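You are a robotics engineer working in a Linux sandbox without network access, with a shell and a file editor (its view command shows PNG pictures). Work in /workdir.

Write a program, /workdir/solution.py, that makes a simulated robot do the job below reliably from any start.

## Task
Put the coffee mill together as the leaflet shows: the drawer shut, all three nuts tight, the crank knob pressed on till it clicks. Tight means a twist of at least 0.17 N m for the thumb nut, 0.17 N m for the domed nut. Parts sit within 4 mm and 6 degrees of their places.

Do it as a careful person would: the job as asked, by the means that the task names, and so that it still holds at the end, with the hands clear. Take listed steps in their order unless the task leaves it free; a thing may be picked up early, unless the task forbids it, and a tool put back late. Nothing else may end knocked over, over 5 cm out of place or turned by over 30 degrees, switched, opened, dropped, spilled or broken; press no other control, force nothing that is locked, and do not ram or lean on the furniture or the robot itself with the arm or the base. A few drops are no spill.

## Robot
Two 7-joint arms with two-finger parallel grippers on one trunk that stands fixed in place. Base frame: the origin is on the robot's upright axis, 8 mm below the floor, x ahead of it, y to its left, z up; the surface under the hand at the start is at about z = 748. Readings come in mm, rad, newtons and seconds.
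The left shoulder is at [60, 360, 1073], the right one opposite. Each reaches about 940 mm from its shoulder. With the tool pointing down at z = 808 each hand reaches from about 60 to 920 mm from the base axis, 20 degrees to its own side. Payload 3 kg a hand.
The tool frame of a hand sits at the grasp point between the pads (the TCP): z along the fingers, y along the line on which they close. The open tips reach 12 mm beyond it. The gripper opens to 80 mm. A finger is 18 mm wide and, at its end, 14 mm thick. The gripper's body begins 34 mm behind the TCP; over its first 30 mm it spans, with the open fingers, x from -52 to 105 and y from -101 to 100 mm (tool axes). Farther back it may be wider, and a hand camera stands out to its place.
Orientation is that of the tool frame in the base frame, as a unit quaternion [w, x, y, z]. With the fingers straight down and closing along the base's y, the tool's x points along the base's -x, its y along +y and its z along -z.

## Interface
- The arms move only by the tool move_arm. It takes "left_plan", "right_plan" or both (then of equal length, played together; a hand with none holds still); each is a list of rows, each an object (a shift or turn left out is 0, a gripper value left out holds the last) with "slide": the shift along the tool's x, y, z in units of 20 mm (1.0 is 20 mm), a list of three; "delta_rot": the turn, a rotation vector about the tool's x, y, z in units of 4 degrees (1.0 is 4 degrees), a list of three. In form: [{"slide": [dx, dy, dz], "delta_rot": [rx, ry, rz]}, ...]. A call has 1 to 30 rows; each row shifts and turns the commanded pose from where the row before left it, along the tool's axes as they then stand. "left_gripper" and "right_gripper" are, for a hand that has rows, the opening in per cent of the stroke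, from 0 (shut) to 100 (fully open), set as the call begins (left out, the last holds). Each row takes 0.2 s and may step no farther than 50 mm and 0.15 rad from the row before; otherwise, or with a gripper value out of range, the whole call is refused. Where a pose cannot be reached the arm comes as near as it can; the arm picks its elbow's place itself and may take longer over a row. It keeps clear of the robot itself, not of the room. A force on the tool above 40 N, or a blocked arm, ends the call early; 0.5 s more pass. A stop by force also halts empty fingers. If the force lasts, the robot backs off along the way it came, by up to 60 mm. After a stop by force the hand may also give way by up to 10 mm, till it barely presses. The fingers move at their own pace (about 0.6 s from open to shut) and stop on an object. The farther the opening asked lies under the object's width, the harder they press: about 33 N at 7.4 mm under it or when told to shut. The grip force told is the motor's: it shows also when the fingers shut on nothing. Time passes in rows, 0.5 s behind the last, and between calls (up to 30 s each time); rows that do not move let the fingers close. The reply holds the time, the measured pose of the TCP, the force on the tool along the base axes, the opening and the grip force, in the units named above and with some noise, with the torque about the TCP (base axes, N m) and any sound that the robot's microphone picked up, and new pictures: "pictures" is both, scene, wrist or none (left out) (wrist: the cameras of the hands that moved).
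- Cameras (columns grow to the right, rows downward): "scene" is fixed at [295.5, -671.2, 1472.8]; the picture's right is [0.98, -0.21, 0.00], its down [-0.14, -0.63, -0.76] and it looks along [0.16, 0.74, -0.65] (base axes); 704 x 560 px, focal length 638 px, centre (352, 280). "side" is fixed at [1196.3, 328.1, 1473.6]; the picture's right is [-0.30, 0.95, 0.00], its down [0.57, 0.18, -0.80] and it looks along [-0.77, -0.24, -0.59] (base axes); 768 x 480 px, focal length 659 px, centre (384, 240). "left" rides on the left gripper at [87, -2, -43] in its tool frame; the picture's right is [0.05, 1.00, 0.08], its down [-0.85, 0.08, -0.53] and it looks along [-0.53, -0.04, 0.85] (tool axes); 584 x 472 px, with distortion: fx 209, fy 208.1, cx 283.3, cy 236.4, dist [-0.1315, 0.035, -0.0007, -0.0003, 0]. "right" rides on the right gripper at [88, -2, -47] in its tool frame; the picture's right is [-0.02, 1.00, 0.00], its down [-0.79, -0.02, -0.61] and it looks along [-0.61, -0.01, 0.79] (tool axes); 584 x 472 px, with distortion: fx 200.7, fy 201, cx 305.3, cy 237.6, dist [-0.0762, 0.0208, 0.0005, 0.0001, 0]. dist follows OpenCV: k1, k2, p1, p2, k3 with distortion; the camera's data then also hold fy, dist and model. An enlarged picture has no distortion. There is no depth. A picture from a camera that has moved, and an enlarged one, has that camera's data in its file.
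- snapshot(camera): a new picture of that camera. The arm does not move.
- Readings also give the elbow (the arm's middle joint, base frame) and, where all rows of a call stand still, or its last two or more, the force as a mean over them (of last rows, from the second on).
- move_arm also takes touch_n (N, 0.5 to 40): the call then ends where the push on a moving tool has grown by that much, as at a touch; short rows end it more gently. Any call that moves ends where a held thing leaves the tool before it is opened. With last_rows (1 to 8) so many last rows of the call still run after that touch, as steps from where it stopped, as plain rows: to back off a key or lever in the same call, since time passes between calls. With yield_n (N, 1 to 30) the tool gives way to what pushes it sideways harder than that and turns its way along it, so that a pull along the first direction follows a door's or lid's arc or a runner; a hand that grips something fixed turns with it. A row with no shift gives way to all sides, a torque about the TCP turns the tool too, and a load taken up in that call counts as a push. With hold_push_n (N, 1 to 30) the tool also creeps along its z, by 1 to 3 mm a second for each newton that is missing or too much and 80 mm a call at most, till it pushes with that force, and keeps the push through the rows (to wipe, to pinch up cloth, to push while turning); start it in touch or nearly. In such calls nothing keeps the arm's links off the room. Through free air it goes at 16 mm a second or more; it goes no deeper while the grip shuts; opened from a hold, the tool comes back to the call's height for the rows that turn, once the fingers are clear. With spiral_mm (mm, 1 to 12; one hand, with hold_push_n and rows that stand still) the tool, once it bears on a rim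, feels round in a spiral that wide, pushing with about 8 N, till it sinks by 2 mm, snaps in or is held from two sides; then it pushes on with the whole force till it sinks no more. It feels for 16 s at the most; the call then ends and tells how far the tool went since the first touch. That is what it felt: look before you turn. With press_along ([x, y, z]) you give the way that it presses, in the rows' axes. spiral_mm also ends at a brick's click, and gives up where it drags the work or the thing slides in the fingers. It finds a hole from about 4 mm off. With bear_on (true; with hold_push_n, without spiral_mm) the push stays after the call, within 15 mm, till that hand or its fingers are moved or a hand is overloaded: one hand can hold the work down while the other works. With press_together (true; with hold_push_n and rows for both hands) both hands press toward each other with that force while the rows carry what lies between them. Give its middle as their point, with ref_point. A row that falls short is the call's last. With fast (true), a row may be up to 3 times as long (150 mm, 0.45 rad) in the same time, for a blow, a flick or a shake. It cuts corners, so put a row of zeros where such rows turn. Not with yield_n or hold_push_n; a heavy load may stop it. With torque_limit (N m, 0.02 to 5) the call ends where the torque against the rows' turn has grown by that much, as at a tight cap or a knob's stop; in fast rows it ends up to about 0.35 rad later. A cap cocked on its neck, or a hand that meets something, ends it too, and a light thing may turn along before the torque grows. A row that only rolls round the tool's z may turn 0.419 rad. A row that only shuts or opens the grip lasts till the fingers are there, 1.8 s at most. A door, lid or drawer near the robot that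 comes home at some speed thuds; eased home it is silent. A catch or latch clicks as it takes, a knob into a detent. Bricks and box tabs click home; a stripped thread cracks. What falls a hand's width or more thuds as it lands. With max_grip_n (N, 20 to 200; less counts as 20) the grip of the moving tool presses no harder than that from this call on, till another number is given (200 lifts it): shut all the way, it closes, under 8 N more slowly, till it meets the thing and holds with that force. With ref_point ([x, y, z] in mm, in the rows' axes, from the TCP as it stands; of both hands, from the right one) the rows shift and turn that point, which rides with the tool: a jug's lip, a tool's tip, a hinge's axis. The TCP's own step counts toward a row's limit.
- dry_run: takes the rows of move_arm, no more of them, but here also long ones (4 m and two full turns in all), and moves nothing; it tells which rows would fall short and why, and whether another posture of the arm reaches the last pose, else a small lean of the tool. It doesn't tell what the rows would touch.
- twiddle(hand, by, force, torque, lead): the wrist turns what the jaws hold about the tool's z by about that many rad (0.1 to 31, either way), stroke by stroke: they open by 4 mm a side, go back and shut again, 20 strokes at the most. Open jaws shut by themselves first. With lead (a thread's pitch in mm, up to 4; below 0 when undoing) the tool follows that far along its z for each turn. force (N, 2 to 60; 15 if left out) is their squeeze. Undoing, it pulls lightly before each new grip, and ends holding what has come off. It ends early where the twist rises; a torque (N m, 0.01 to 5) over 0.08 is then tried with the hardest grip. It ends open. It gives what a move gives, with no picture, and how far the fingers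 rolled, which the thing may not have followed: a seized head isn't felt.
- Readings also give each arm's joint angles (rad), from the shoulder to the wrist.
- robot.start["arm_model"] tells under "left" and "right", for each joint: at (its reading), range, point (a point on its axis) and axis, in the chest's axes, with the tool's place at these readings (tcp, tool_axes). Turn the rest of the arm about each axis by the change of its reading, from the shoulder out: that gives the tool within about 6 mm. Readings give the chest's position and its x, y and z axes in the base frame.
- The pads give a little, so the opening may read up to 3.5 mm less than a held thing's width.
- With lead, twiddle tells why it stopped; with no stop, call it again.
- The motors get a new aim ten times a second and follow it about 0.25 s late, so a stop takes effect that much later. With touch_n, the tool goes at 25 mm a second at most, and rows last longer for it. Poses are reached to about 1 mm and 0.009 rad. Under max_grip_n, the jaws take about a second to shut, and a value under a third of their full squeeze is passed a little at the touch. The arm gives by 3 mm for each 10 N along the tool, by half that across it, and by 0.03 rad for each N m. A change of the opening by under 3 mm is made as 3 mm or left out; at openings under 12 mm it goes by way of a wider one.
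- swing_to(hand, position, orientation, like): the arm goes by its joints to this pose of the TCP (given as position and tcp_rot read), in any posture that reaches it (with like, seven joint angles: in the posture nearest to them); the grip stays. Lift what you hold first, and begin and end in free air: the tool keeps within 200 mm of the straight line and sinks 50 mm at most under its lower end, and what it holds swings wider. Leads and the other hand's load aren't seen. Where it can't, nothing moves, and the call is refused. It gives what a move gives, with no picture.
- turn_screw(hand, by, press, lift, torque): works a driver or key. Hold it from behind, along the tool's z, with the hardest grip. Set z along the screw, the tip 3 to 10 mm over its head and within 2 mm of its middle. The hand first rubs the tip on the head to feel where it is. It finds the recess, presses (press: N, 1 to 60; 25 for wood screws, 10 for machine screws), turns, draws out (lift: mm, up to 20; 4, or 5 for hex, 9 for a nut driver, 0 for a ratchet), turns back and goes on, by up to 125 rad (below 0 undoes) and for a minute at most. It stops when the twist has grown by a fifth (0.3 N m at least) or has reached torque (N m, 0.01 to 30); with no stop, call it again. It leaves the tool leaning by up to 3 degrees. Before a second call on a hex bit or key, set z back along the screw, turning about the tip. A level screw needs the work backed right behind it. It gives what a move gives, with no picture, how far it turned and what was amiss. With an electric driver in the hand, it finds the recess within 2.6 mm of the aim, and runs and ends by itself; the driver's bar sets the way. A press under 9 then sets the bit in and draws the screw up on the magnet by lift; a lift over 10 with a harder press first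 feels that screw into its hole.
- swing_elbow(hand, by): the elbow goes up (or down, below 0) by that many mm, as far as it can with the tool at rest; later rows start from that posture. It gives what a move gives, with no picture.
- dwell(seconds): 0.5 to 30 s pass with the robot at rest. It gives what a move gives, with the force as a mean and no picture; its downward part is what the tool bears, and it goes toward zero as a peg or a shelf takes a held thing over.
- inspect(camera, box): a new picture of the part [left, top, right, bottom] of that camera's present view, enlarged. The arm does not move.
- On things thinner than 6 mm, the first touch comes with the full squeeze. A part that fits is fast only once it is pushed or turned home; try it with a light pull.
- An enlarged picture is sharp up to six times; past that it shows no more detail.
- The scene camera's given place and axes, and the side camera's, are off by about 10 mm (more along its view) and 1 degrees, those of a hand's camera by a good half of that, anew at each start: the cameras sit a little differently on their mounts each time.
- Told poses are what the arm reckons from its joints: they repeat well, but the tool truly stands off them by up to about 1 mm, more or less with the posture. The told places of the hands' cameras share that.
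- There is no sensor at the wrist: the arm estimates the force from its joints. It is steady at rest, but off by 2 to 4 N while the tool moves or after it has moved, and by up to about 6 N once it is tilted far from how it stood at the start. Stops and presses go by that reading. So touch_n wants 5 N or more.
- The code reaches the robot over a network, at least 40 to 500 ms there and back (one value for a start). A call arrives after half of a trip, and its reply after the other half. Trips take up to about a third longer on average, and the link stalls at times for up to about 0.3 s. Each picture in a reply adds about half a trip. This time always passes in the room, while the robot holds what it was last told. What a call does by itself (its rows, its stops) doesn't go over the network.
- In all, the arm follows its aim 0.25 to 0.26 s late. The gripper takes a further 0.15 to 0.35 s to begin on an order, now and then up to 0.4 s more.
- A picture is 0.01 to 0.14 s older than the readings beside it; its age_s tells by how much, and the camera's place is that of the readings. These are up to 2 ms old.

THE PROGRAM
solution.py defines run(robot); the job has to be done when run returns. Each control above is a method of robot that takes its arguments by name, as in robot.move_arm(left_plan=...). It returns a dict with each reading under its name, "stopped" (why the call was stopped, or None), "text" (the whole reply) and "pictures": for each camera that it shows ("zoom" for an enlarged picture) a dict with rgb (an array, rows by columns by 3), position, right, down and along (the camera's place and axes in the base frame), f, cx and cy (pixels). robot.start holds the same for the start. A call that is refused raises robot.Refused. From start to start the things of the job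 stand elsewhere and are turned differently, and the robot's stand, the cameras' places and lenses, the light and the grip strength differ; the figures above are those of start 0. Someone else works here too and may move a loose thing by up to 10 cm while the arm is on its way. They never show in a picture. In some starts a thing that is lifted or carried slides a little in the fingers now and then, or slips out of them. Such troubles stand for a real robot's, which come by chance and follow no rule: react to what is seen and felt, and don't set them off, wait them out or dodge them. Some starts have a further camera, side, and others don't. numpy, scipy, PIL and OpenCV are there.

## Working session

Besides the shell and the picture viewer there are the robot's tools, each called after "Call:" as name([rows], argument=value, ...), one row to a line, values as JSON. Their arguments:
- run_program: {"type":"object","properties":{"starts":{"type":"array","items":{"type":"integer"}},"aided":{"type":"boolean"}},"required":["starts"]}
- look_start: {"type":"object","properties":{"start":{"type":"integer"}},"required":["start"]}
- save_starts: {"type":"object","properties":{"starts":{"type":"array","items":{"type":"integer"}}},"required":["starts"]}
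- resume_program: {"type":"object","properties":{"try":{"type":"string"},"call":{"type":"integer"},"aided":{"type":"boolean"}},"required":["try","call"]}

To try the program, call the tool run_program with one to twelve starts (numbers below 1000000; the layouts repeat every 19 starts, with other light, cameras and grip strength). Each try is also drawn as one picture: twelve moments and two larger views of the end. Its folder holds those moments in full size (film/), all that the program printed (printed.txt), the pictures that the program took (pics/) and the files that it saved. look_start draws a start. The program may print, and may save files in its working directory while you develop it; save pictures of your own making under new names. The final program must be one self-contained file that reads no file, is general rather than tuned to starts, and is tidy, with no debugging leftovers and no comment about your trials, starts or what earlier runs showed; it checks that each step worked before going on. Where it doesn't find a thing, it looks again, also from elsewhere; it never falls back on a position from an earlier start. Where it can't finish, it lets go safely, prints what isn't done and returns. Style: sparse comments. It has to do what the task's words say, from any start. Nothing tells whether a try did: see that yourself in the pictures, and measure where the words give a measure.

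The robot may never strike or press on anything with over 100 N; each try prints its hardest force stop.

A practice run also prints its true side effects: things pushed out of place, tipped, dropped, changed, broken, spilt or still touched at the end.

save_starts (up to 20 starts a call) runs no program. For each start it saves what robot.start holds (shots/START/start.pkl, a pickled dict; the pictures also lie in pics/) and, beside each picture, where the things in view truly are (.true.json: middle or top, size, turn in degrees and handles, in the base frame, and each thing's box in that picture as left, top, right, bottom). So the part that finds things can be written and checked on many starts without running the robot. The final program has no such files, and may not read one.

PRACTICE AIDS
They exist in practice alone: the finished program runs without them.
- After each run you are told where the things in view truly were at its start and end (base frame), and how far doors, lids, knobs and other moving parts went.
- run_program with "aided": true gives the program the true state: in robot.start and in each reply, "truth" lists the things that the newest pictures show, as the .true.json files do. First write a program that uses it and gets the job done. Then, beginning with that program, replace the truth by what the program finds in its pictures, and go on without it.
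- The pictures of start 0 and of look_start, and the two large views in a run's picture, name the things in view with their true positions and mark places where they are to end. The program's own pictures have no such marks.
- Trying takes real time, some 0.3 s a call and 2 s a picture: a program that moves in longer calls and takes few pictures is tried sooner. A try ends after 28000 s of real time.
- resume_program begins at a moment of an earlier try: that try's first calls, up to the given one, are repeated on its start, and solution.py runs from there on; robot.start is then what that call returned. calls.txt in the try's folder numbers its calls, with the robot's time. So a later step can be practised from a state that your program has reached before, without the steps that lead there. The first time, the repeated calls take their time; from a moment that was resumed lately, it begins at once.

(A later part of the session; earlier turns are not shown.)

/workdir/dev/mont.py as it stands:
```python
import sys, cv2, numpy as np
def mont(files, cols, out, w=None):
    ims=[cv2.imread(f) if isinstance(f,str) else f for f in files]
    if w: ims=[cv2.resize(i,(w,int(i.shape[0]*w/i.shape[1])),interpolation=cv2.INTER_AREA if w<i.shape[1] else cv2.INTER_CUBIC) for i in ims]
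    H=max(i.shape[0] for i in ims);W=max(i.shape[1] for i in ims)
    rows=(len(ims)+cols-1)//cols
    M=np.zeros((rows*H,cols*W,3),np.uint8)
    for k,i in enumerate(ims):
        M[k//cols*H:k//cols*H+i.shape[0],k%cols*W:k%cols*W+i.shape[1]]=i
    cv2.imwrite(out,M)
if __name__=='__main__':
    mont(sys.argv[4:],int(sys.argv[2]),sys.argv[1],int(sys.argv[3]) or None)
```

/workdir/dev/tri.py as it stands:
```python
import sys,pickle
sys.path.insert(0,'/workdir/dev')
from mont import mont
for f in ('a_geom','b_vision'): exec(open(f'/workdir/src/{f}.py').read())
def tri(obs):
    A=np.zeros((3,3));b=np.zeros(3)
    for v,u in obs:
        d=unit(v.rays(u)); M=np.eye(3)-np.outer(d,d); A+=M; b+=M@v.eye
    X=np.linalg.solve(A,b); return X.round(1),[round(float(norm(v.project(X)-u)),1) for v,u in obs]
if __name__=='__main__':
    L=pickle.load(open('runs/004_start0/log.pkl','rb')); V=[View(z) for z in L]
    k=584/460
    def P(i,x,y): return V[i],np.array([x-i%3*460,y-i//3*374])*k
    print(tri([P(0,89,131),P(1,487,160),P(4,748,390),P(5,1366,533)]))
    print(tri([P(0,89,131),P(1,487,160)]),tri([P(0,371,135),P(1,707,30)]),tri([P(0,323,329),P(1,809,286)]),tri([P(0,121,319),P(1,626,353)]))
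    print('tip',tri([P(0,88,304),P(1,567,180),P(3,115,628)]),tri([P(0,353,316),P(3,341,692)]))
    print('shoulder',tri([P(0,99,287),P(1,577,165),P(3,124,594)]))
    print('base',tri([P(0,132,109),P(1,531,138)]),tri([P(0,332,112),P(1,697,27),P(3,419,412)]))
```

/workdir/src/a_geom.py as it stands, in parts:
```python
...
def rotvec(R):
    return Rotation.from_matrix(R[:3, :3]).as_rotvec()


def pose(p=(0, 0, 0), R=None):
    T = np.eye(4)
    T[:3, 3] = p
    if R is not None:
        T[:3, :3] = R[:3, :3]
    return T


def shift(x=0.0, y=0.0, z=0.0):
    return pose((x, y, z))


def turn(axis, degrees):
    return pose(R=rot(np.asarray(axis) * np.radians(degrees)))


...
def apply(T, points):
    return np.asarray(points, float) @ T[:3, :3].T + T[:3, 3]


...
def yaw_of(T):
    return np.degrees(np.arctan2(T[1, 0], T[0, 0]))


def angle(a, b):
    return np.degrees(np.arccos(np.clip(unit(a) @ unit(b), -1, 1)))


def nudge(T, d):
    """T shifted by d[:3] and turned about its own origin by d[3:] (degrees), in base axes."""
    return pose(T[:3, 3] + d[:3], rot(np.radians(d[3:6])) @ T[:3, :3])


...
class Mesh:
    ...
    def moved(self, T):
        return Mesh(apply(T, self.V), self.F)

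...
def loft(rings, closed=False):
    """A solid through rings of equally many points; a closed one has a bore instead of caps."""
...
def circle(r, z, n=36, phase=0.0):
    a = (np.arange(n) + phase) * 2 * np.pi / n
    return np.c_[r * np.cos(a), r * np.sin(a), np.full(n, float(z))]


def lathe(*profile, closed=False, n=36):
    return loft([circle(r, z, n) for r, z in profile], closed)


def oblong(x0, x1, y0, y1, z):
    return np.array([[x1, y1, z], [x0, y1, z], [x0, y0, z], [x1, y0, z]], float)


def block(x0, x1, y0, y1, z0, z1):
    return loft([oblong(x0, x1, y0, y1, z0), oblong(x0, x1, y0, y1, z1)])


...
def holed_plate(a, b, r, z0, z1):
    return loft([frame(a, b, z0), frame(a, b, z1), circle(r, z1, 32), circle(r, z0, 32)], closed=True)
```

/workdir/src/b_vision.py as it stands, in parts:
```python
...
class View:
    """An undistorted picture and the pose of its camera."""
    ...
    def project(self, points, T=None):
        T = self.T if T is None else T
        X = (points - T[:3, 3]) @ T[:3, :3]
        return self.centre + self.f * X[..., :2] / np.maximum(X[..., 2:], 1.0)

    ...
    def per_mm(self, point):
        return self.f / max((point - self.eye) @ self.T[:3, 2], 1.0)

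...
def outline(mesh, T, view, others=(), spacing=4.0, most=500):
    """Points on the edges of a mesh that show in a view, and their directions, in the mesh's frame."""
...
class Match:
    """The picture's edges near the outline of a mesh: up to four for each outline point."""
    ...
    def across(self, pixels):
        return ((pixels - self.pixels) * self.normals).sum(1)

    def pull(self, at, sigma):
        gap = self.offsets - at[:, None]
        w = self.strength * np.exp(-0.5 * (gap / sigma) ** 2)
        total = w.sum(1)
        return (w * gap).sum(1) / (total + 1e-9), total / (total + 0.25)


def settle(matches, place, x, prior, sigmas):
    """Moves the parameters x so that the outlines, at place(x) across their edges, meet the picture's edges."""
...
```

View /workdir/v/a.png

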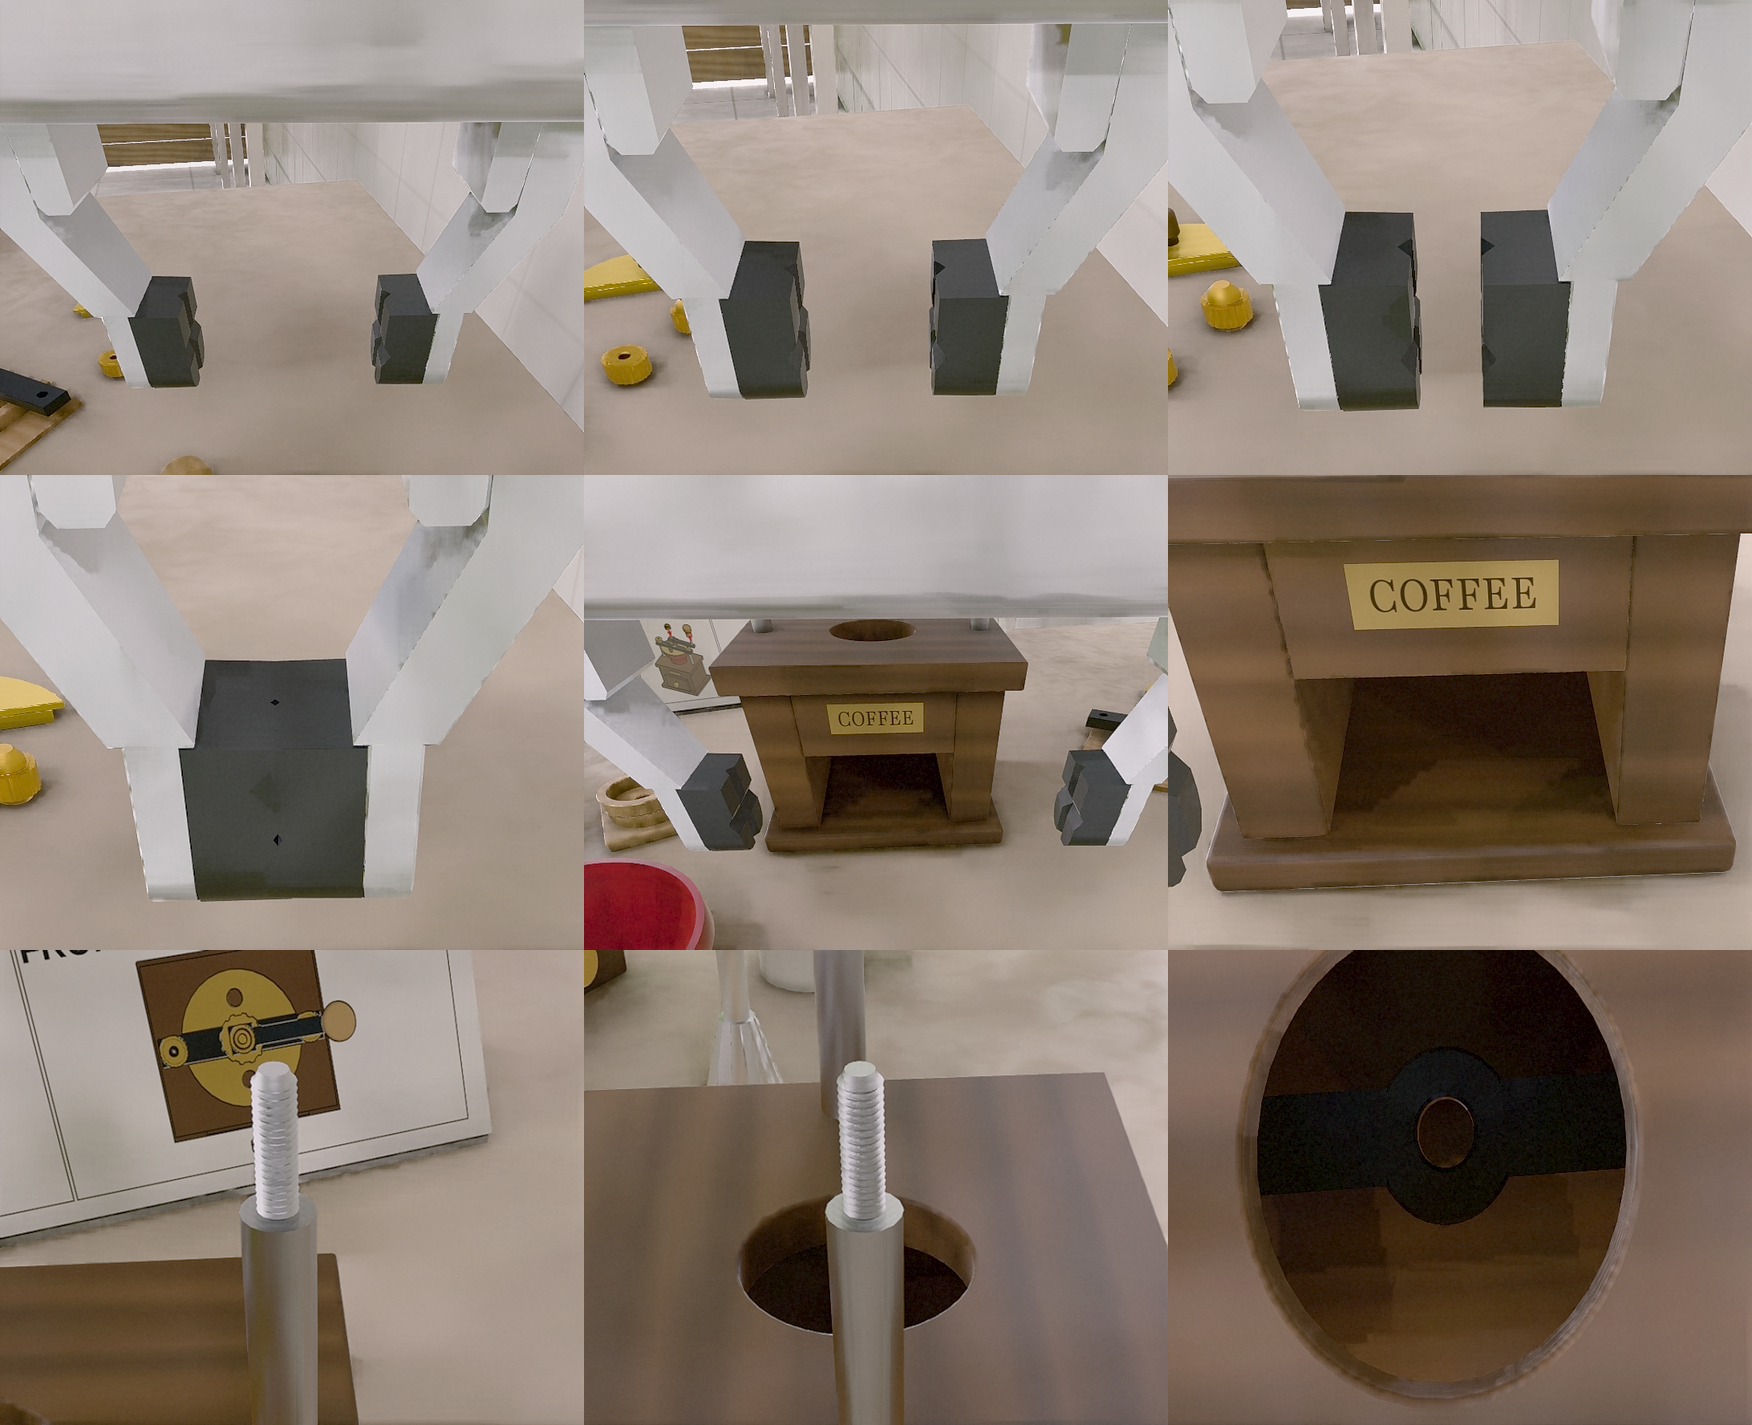

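View /workdir/v/b.png

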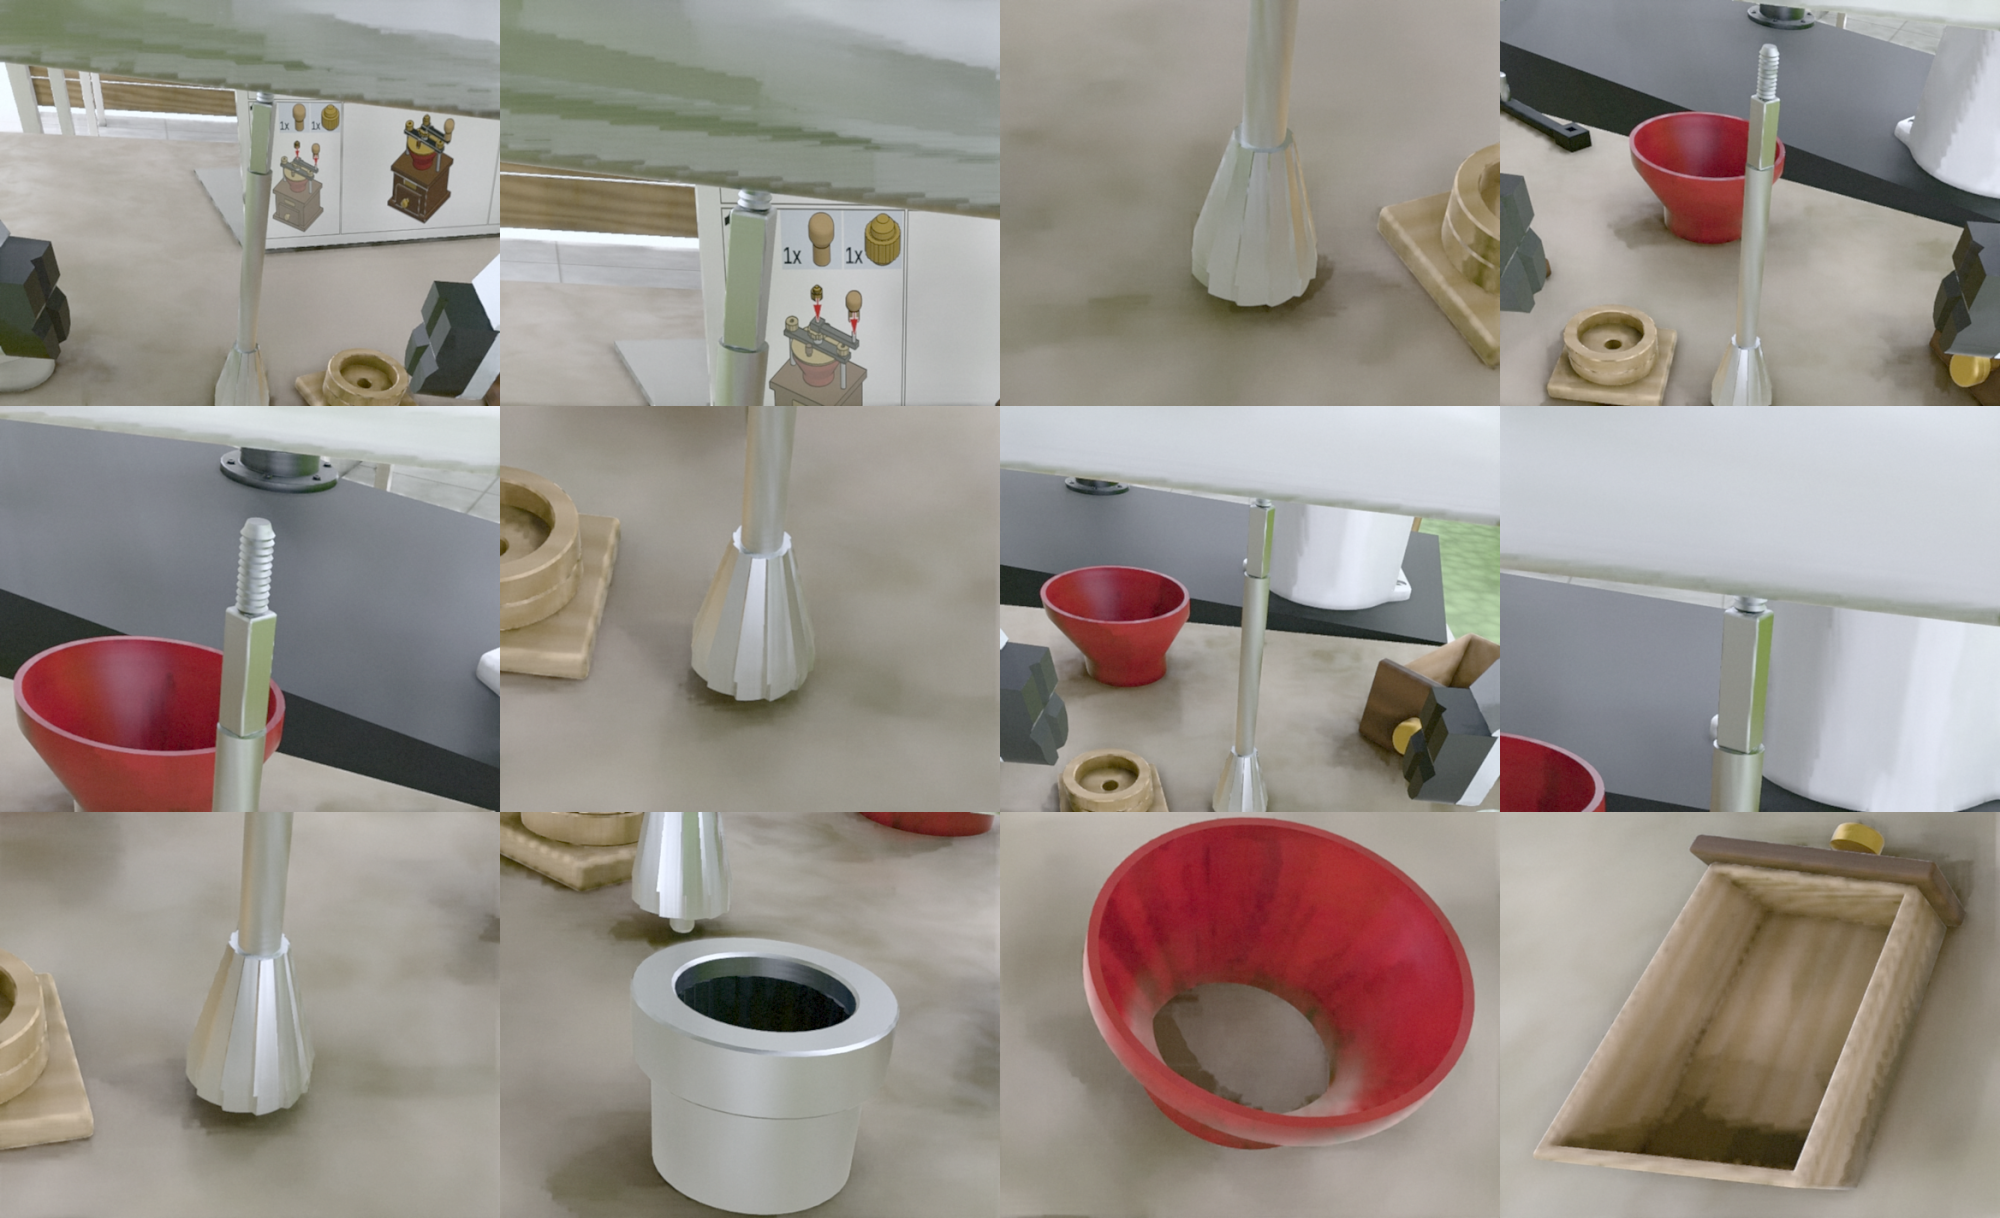

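```bash
cd /workdir; cat > dev/shape.py <<'E'
from tri import *
def draw(view,solids,others=(),gam=0.6,k=1,flip=True):
    im=(255*(view.rgb[...,::-1]/255.)**gam).astype(np.uint8)
    if k!=1: im=cv2.resize(im,None,fx=k,fy=k,interpolation=cv2.INTER_CUBIC)
    cols=[(255,0,0),(0,200,0),(255,0,255),(0,0,255)]
    for i,(m,T) in enumerate(solids):
        P,_=outline(m,T,view,[s for j,s in enumerate(solids) if j!=i]+list(others),spacing=4,most=3000)
        for u in (view.project(apply(T,P))+0.5)*k-0.5: cv2.circle(im,tuple((u*16).round().astype(int)),9,cols[i%4],-1,cv2.LINE_AA,4)
    return np.ascontiguousarray(im[::-1,::-1]) if flip else im
def shapefit(build,par,T,views,sides,mounts,reaches,free=None,mprior=None,vprior=0.5,pprior=(3,3,1,.01,.01,3),sprior=3,others=lambda v:(),fprior=1e-5):
    names=[n for n in par if free is None or n in free]; ns=len(names); nv=len(views)
    x=np.zeros(6+18+ns+3*nv)
    mp=[1e-4]*6 if mprior is None else list(mprior)
    prior=np.r_[pprior,mp,[fprior]*3,mp,[fprior]*3,[sprior]*ns,[vprior]*3*nv]
    f0=[(v.f,v.centre) for v in views]
    def state(x):
        p=dict(par); 
        for n,d in zip(names,x[24:24+ns]): p[n]=par[n]+d
        M={s:mounts[s]@nudge(np.eye(4),x[6+9*i:12+9*i]) for i,s in enumerate(('left','right'))}
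        for i,(v,s) in enumerate(zip(views,sides)):
            v.T=pose(x[24+ns+3*i:27+ns+3*i])@v.told@M[s]; j=12+9*(s=='right')
            v.f=f0[i][0]*(1+x[j]/100); v.centre=f0[i][1]+x[j+1:j+3]
        return p,nudge(T,x[:6]),M
    cache={}
    def mesh(p):
        k=tuple(p.values())
        if k not in cache: cache[k]=build(**p)
        return cache[k]
    for reach in reaches:
        p,Tn,M=state(x); m=mesh(p)
        ms=[Match(m,Tn,v,others(v),reach) for v in views]
        def place(x):
            p,Tn,M=state(x); V=mesh(p).V
            return [a.across(a.view.project(apply(Tn,V[a.source[0][:,0]]*(1-a.source[1])+V[a.source[0][:,1]]*a.source[1]))) for a in ms]
        x=settle(ms,place,x,prior,[reach/2,reach/3.5])
    q=[round(float(a.pull(b,1.0)[1].mean()),2) for a,b in zip(ms,place(x))]
    p,Tn,M=state(x)
    print({k:round(float(v),2) for k,v in p.items()}); print('pose',Tn[:3,3].round(2),round(yaw_of(Tn),2),round(angle(Tn[:3,2],EZ),2),'q',q)
    print('viewoff',x[24+ns:].reshape(-1,3).round(1).tolist())
    if mprior is not None: print('mount',x[6:24].reshape(2,9).round(2))
    return p,Tn,M
def case(ba,bb,bh,wa,wb,ta,tb,t0,t1,hr,sx,sr,sz,tr,tz,oa,oz,la,l0,l1):
    m=block(-ba,ba,-bb,bb,0,bh)+holed_plate(ta,tb,hr,t0,t1)
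    face=lambda a,z0,z1,y:np.array([[a,y,z1],[a,y,z0],[-a,y,z0],[-a,y,z1]],float)
    m+=loft([face(oa,bh+.02,oz,wb-9),face(oa,bh+.02,oz,-wb),face(wa,bh+.01,t0,-wb),face(wa,bh+.01,t0,wb)])
    m+=block(-la,la,-wb-.1,-wb,l0,l1)
    for x in (-sx,sx): m+=lathe((sr,t1),(sr,sz),(tr,sz),(tr,tz-1.5),(tr-1,tz),n=20).moved(shift(x))
    return m
L4=pickle.load(open('/workdir/runs/004_start0/log.pkl','rb')); L5=pickle.load(open('/workdir/runs/005_start0/log.pkl','rb'))
if __name__=='__main__':
    Z=L4[:9]+L5[4:12]+L5[13:17]; V=[View(z) for z in Z]; S=[z['side'] for z in Z]
    par=dict(ba=74.5,bb=67,bh=10,wa=65,wb=57.5,ta=71,tb=63,t0=80,t1=90,hr=23,sx=59,sr=5,sz=143,tr=3,tz=162,oa=40,oz=50,la=22,l0=58,l1=72)
    T=shift(518,129,747.7)@turn(EZ,-87); M={'left':np.eye(4),'right':np.eye(4)}
    p,T,M=shapefit(case,par,T,V[:17],S[:17],M,[30,20,12,8],free=['ta','tb','t1','hr','sx'],mprior=[5,5,5,.6,.6,.6],vprior=0.05)
    p,T,M=shapefit(case,p,T,V,S,M,[14,10,8,5,4,3,3],mprior=[5,5,5,.6,.6,.6],vprior=0.2,fprior=1)
    print({s:(m[:3,3].round(2),np.degrees(rotvec(m)).round(2)) for s,m in M.items()})
    pickle.dump((p,T,M),open('dev/case0.pkl','wb'))
    mont([draw(V[i],[(case(**p),T)]) for i in (2,3,8,16,17,19)],3,'v/a.png')
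E
time python3 dev/shape.py
```

```text
{'ba': 74.5, 'bb': 67.0, 'bh': 10.0, 'wa': 65.0, 'wb': 57.5, 'ta': 72.33, 'tb': 62.81, 't0': 80.0, 't1': 91.89, 'hr': 23.51, 'sx': 59.12, 'sr': 5.0, 'sz': 143.0, 'tr': 3.0, 'tz': 162.0, 'oa': 40.0, 'oz': 50.0, 'la': 22.0, 'l0': 58.0, 'l1': 72.0}
pose [517.7  129.18 751.02] -87.28 0.0 q [0.63, 0.68, 0.64, 0.58, 0.61, 0.65, 0.69, 0.66, 0.57, 0.64, 0.7, 0.65, 0.61, 0.66, 0.71, 0.59, 0.57]
viewoff [[-0.0, -0.0, 0.0], [0.0, -0.0, -0.0], [-0.0, 0.0, 0.0], [-0.0, -0.0, -0.0], [0.0, 0.0, -0.0], [0.0, -0.0, 0.0], [-0.0, -0.0, 0.0], [0.0, -0.0, 0.0], [-0.0, 0.0, -0.0], [0.0, -0.0, 0.0], [0.0, 0.0, 0.0], [0.0, 0.0, 0.0], [-0.0, 0.0, -0.0], [-0.0, 0.0, 0.0], [-0.0, -0.0, -0.0], [0.0, -0.0, -0.0], [0.0, -0.0, 0.0]]
mount [[-0.04  1.26 -7.61 -0.01  0.3   0.08 -0.    0.    0.  ]
 [-1.41 -2.63 -4.26 -0.43 -0.05 -0.19 -0.    0.    0.  ]]
{'ba': 73.79, 'bb': 66.28, 'bh': 10.34, 'wa': 64.49, 'wb': 56.92, 'ta': 72.18, 'tb': 62.65, 't0': 83.22, 't1': 93.93, 'hr': 23.4, 'sx': 59.06, 'sr': 5.24, 'sz': 141.97, 'tr': 2.84, 'tz': 160.99, 'oa': 40.66, 'oz': 52.43, 'la': 23.85, 'l0': 58.89, 'l1': 73.23}
pose [517.69 129.21 749.08] -87.32 0.01 q [0.7, 0.75, 0.71, 0.68, 0.73, 0.71, 0.75, 0.72, 0.66, 0.69, 0.76, 0.71, 0.68, 0.74, 0.75, 0.73, 0.7, 0.6, 0.75, 0.72, 0.64]
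viewoff [[-0.0, -0.0, -0.0], [-0.1, -0.3, -0.1], [-0.1, 0.2, -0.1], [0.1, -0.1, 0.1], [0.0, 0.2, -0.1], [0.2, -0.2, 0.1], [0.0, 0.0, 0.1], [0.1, -0.0, 0.1], [-0.1, 0.1, -0.0], [0.1, -0.0, 0.0], [0.0, 0.2, 0.0], [-0.0, 0.0, -0.1], [0.1, 0.0, 0.0], [-0.1, 0.1, 0.0], [-0.1, 0.0, -0.1], [0.0, -0.1, -0.1], [0.0, -0.0, 0.1], [-0.0, 0.0, -0.1], [0.0, -0.0, 0.1], [-0.1, -0.0, -0.0], [-0.2, -0.0, 0.1]]
mount [[-0.35 -1.36  0.89 -0.39  0.08  0.07 -0.17 -0.    0.42]
 [ 0.18 -0.83  0.15 -0.22 -0.02  0.03  0.11  0.22  0.13]]
{'left': (array([-0.38, -0.1 , -6.71]), array([-0.41,  0.38,  0.15])), 'right': (array([-1.23, -3.46, -4.1 ]), array([-0.65, -0.08, -0.17]))}
real	0m5.180s
user	0m9.363s
sys	0m0.359s
```

View /workdir/v/a.png

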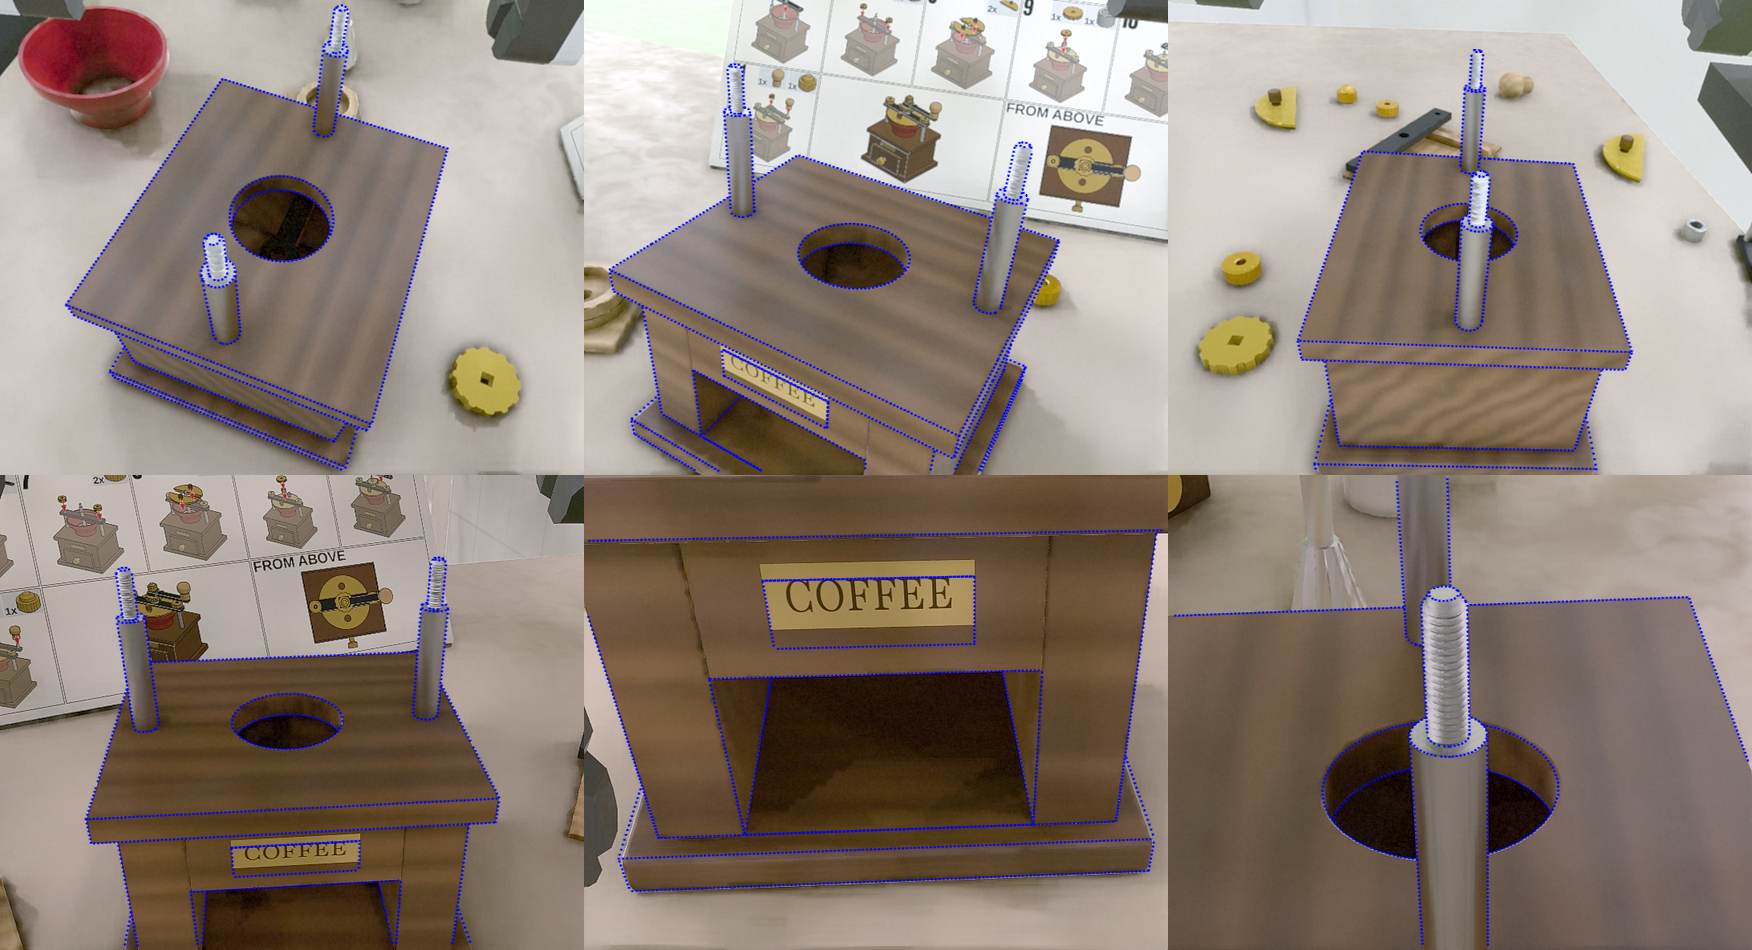

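```bash
cd /workdir; cat > dev/shape2.py <<'E'
from shape import *
import sys
_,_,M=pickle.load(open('dev/case0.pkl','rb'))
Z0=747.8
def ring(r0,r1,h0,h1,ri): return lathe((r0,0),(r0,h0),(r1,h0),(r1,h1),(ri,h1),(ri,0),closed=True)
def spindle(pr,p1,c0,c1,cz,cz0,sr,sz,qa,qz,tr,tz): return lathe((pr,0),(pr,p1),(c0,p1),(c0,cz0),(c1,cz),(sr,cz),(sr,sz),n=24)+block(-qa,qa,-qa,qa,sz,qz)+lathe((tr,qz),(tr,tz-1.5),(tr-1,tz),n=20)
def hopper(r0,h0,r1,h1,h2,ri,hi,rb,hb): return lathe((r0,0),(r0,h0),(r1,h1),(r1,h2),(ri,h2),(ri,hi),(rb,hb),(27,hb-1),(27,0),closed=True,n=60)
def bridge(a,b,h,r0,r1,sx):
    m=block(-a,a,-b,b,0,h)
    for x,r in ((-sx,r1),(0,r0),(sx,r1)): m+=lathe((r,-0.02),(r,h+0.02),n=24).moved(shift(x))
    return m
def segment(r,y,z,n=25):
    a=np.linspace(np.arcsin(y/r),np.pi-np.arcsin(y/r),n); return np.c_[r*np.cos(a),r*np.sin(a),np.full(n,z)]
def lid(r0,r1,y0,y1,h0,h1,ky,nr,nz,kr,kz): return loft([segment(r0,y0,0),segment(r0,y0,h0)])+loft([segment(r1,y1,h0),segment(r1,y1,h1)])+lathe((nr,h1),(nr,nz-1),(kr,nz+1),(kr,kz-1.5),(kr-1.5,kz),n=24).moved(shift(0,ky))
def sleeve(r,ri,h): return lathe((r,0),(r,h),(ri,h),(ri,0),closed=True)
def setring(r1,r0,h,q,ph,w1,w0):
    a=np.radians((np.arange(12)[:,None]*30+np.array([-w0,-w1,w1,w0])+ph).ravel()); r=np.tile([r0,r1,r1,r0],12)
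    return loft([np.c_[r*np.cos(a),r*np.sin(a),0*a+z] for z in (0,h)])+block(-q,q,-q,q,-0.02,h+0.02)
def crank(a,h,q,b,z0,z1,x1,px,pr,pz): return block(-a,a,-a,a,0,h)+block(-q,q,-q,q,-0.02,h+0.02)+block(a,x1,-b,b,z0,z1)+lathe((pr,z1),(pr,pz-1),(pr-1,pz),n=20).moved(shift(px))
def tnut(r,h,r1,h1,ri): return lathe((r,0),(r,h),(r1,h1),(ri,h1),(ri,0),closed=True)
def dnut(r,h,r1,h1,r2,h2,r3,h3): return lathe((r,0),(r,h),(r1,h1),(r2,h1),(r2,h2),(r3,h3))
def knob(r0,h0,r1,h1,h2,r3,h3,r4,h4,ri): return lathe((ri,12),(ri,0),(r0,0),(r0,h0),(r1,h1),(r1,h2),(r3,h3),(r4,h4))
def drawer(a,y1,h,t,fl,fa,ft,f0,fh,kz,nr,k0,k1,kr):
    m=loft([oblong(-a,a,0,y1,0),oblong(-a,a,0,y1,h),oblong(t-a,a-t,t,y1-t,h),oblong(t-a,a-t,t,y1-t,fl)])+block(-fa,fa,-ft,0,f0,fh)
    return m+lathe((nr,ft),(nr,k0),(kr,k0),(kr,k1),n=24).moved(shift(0,0,kz)@turn(EX,90))
def TT(x,y,yaw,off=(0,0),z=Z0): return shift(x,y,z)@turn(EZ,yaw)@shift(*off)
J={
'ring':(ring,dict(r0=22.5,r1=26.6,h0=21,h1=32,ri=17.5),TT(494,494,0),[11,12,13],[41]),
'spindle':(spindle,dict(pr=3,p1=8,c0=15.3,c1=7,cz=42,cz0=10,sr=5.2,sz=108,qa=3.5,qz=128,tr=2.85,tz=140),TT(474,357,75),[14],[32,33,34,35,36,37,38,39,40,41]),
'hopper':(hopper,dict(r0=30,h0=12,r1=50.5,h1=42,h2=47,ri=47.5,hi=43,rb=25,hb=12),TT(331,234,0),[15,16],[35,36,38,42]),
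'bridge':(bridge,dict(a=70.5,b=10.5,h=7.5,r0=5.8,r1=3.8,sx=59),TT(586,-109,-116,z=761),[26,27,40,41],[17,18,19]),
'lid':(lid,dict(r0=46,r1=50.7,y0=11,y1=11,h0=4,h1=7,ky=30,nr=4,nz=11,kr=6,kz=24),TT(371,-138,76,(0,-31)),[28,29],[29,30,31]),
'sleeve':(sleeve,dict(r=8.6,ri=5.7,h=13),TT(336,-11,0),[32,33,20],[23,24]),
'setring':(setring,dict(r1=18.5,r0=17,h=7.6,q=3.9,ph=0,w1=7,w0=10),TT(647,134,-1),[17,2,6,8],[]),
'crank':(crank,dict(a=10.5,h=11,q=3.9,b=7.5,z0=0,z1=6,x1=93.5,px=86,pr=3.7,pz=25),TT(301,41,-98,(-41.5,0)),[19,20],[20,21,22]),
'tnut':(tnut,dict(r=11.2,h=11,r1=9,h1=12.7,ri=2.8),TT(616,-193,0),[34,35,37,27],[28]),
'dnut':(dnut,dict(r=10.3,h=11,r1=8,h1=12.5,r2=7,h2=15,r3=3.5,h3=18.7),TT(665,-218,0),[35,36,37],[28]),
'knob':(knob,dict(r0=10.5,h0=18,r1=15.4,h1=25,h2=33,r3=12,h3=38,r4=7,h4=40,ri=4),shift(476,-273,762)@turn(EZ,43)@turn(EY,79)@shift(0,0,-20),[38,39],[25,26,27]),
'drawer':(drawer,dict(a=39.5,y1=102,h=40,t=4,fl=4,fa=46,ft=7,f0=0,fh=47,kz=23,nr=4,k0=18,k1=28,kr=9),TT(349,480,56,(0,-37)),[9,10],[43,44,45,46]),
}
J['lid']=(*J['lid'][:2],TT(371,-138,-104,(0,-31)),*J['lid'][3:])
if __name__=='__main__':
  ims=[]
  for n in sys.argv[1:]:
    b,par,T,i4,i5=J[n]; Z=[L4[i] for i in i4]+[L5[i] for i in i5]; V=[View(z) for z in Z]; S=[z['side'] for z in Z]
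    print('==',n)
    pp=(1,1,.3,.01,.01,2) if n!='knob' else (1,1,1,5,5,15)
    if n=='bridge': pp=(1,1,1,.01,.01,2)
    so=sys.stdout; sys.stdout=open('/dev/null','w')
    p,T,_=shapefit(b,par,T,V,S,M,[24,16,10] if n=='knob' else [10],free=[],vprior=0.05,pprior=pp)
    sys.stdout=so
    if n not in('knob','bridge'): T[2,3]=Z0
    p,T,_=shapefit(b,p,T,V,S,M,[14,10,10,8,8,5,4,3,3],vprior=0.2,pprior=pp,sprior=2)
    k=np.argsort([-v.per_mm(T[:3,3]) for v in V])
    ims+=[draw(V[i],[(b(**p),T)]) for i in (k[:4] if n!='spindle' else [4,5,6,10])]
  mont(ims,4,'v/a.png',480)
E
python3 dev/shape2.py ring spindle hopper drawer
```

```text
== ring
{'r0': 22.88, 'r1': 26.69, 'h0': 21.18, 'h1': 31.52, 'ri': 17.92}
pose [493.96 493.94 748.31] 0.47 0.0 q [0.53, 0.67, 0.69, 0.59]
viewoff [[-0.1, 0.0, 0.1], [-0.0, -0.0, -0.1], [-0.2, 0.0, 0.0], [0.3, -0.1, -0.3]]
== spindle
{'pr': 2.39, 'p1': 7.28, 'c0': 15.32, 'c1': 6.53, 'cz': 41.27, 'cz0': 13.48, 'sr': 4.73, 'sz': 110.58, 'qa': 3.15, 'qz': 128.56, 'tr': 2.83, 'tz': 139.97}
pose [473.39 356.76 748.06] 73.0 0.0 q [0.7, 0.62, 0.54, 0.64, 0.72, 0.74, 0.64, 0.64, 0.55, 0.65, 0.64]
viewoff [[-0.1, 0.1, -0.1], [0.0, -0.2, 0.1], [0.0, -0.1, 0.1], [0.2, -0.2, 0.2], [-0.0, 0.0, 0.1], [-0.1, -0.0, 0.1], [-0.0, 0.1, -0.0], [0.0, 0.1, -0.1], [0.0, 0.0, -0.3], [0.1, 0.1, -0.2], [-0.2, 0.1, -0.1]]
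== hopper
{'r0': 30.44, 'h0': 12.93, 'r1': 49.59, 'h1': 38.03, 'h2': 46.99, 'ri': 49.43, 'hi': 37.68, 'rb': 25.86, 'hb': 10.5}
pose [331.02 233.69 748.6 ] 0.23 0.0 q [0.79, 0.68, 0.65, 0.65, 0.73, 0.7]
viewoff [[-0.3, -0.1, 0.1], [-0.1, 0.0, -0.0], [0.1, -0.1, -0.1], [0.0, -0.1, -0.3], [0.1, 0.0, -0.2], [0.3, 0.2, 0.1]]
== drawer
{'a': 37.34, 'y1': 96.49, 'h': 42.28, 't': 0.04, 'fl': 3.53, 'fa': 44.17, 'ft': 8.38, 'f0': 1.25, 'fh': 47.37, 'kz': 24.64, 'nr': 4.21, 'k0': 20.23, 'k1': 28.67, 'kr': 9.55}
pose [378.66 460.3  747.33] 56.3 0.0 q [0.55, 0.53, 0.57, 0.56, 0.52, 0.57]
viewoff [[-0.1, 0.0, -0.0], [0.4, -0.6, 0.1], [-0.4, 0.3, 0.4], [0.0, -0.1, 0.1], [-0.1, 0.0, -0.4], [0.2, 0.3, 0.0]]
```

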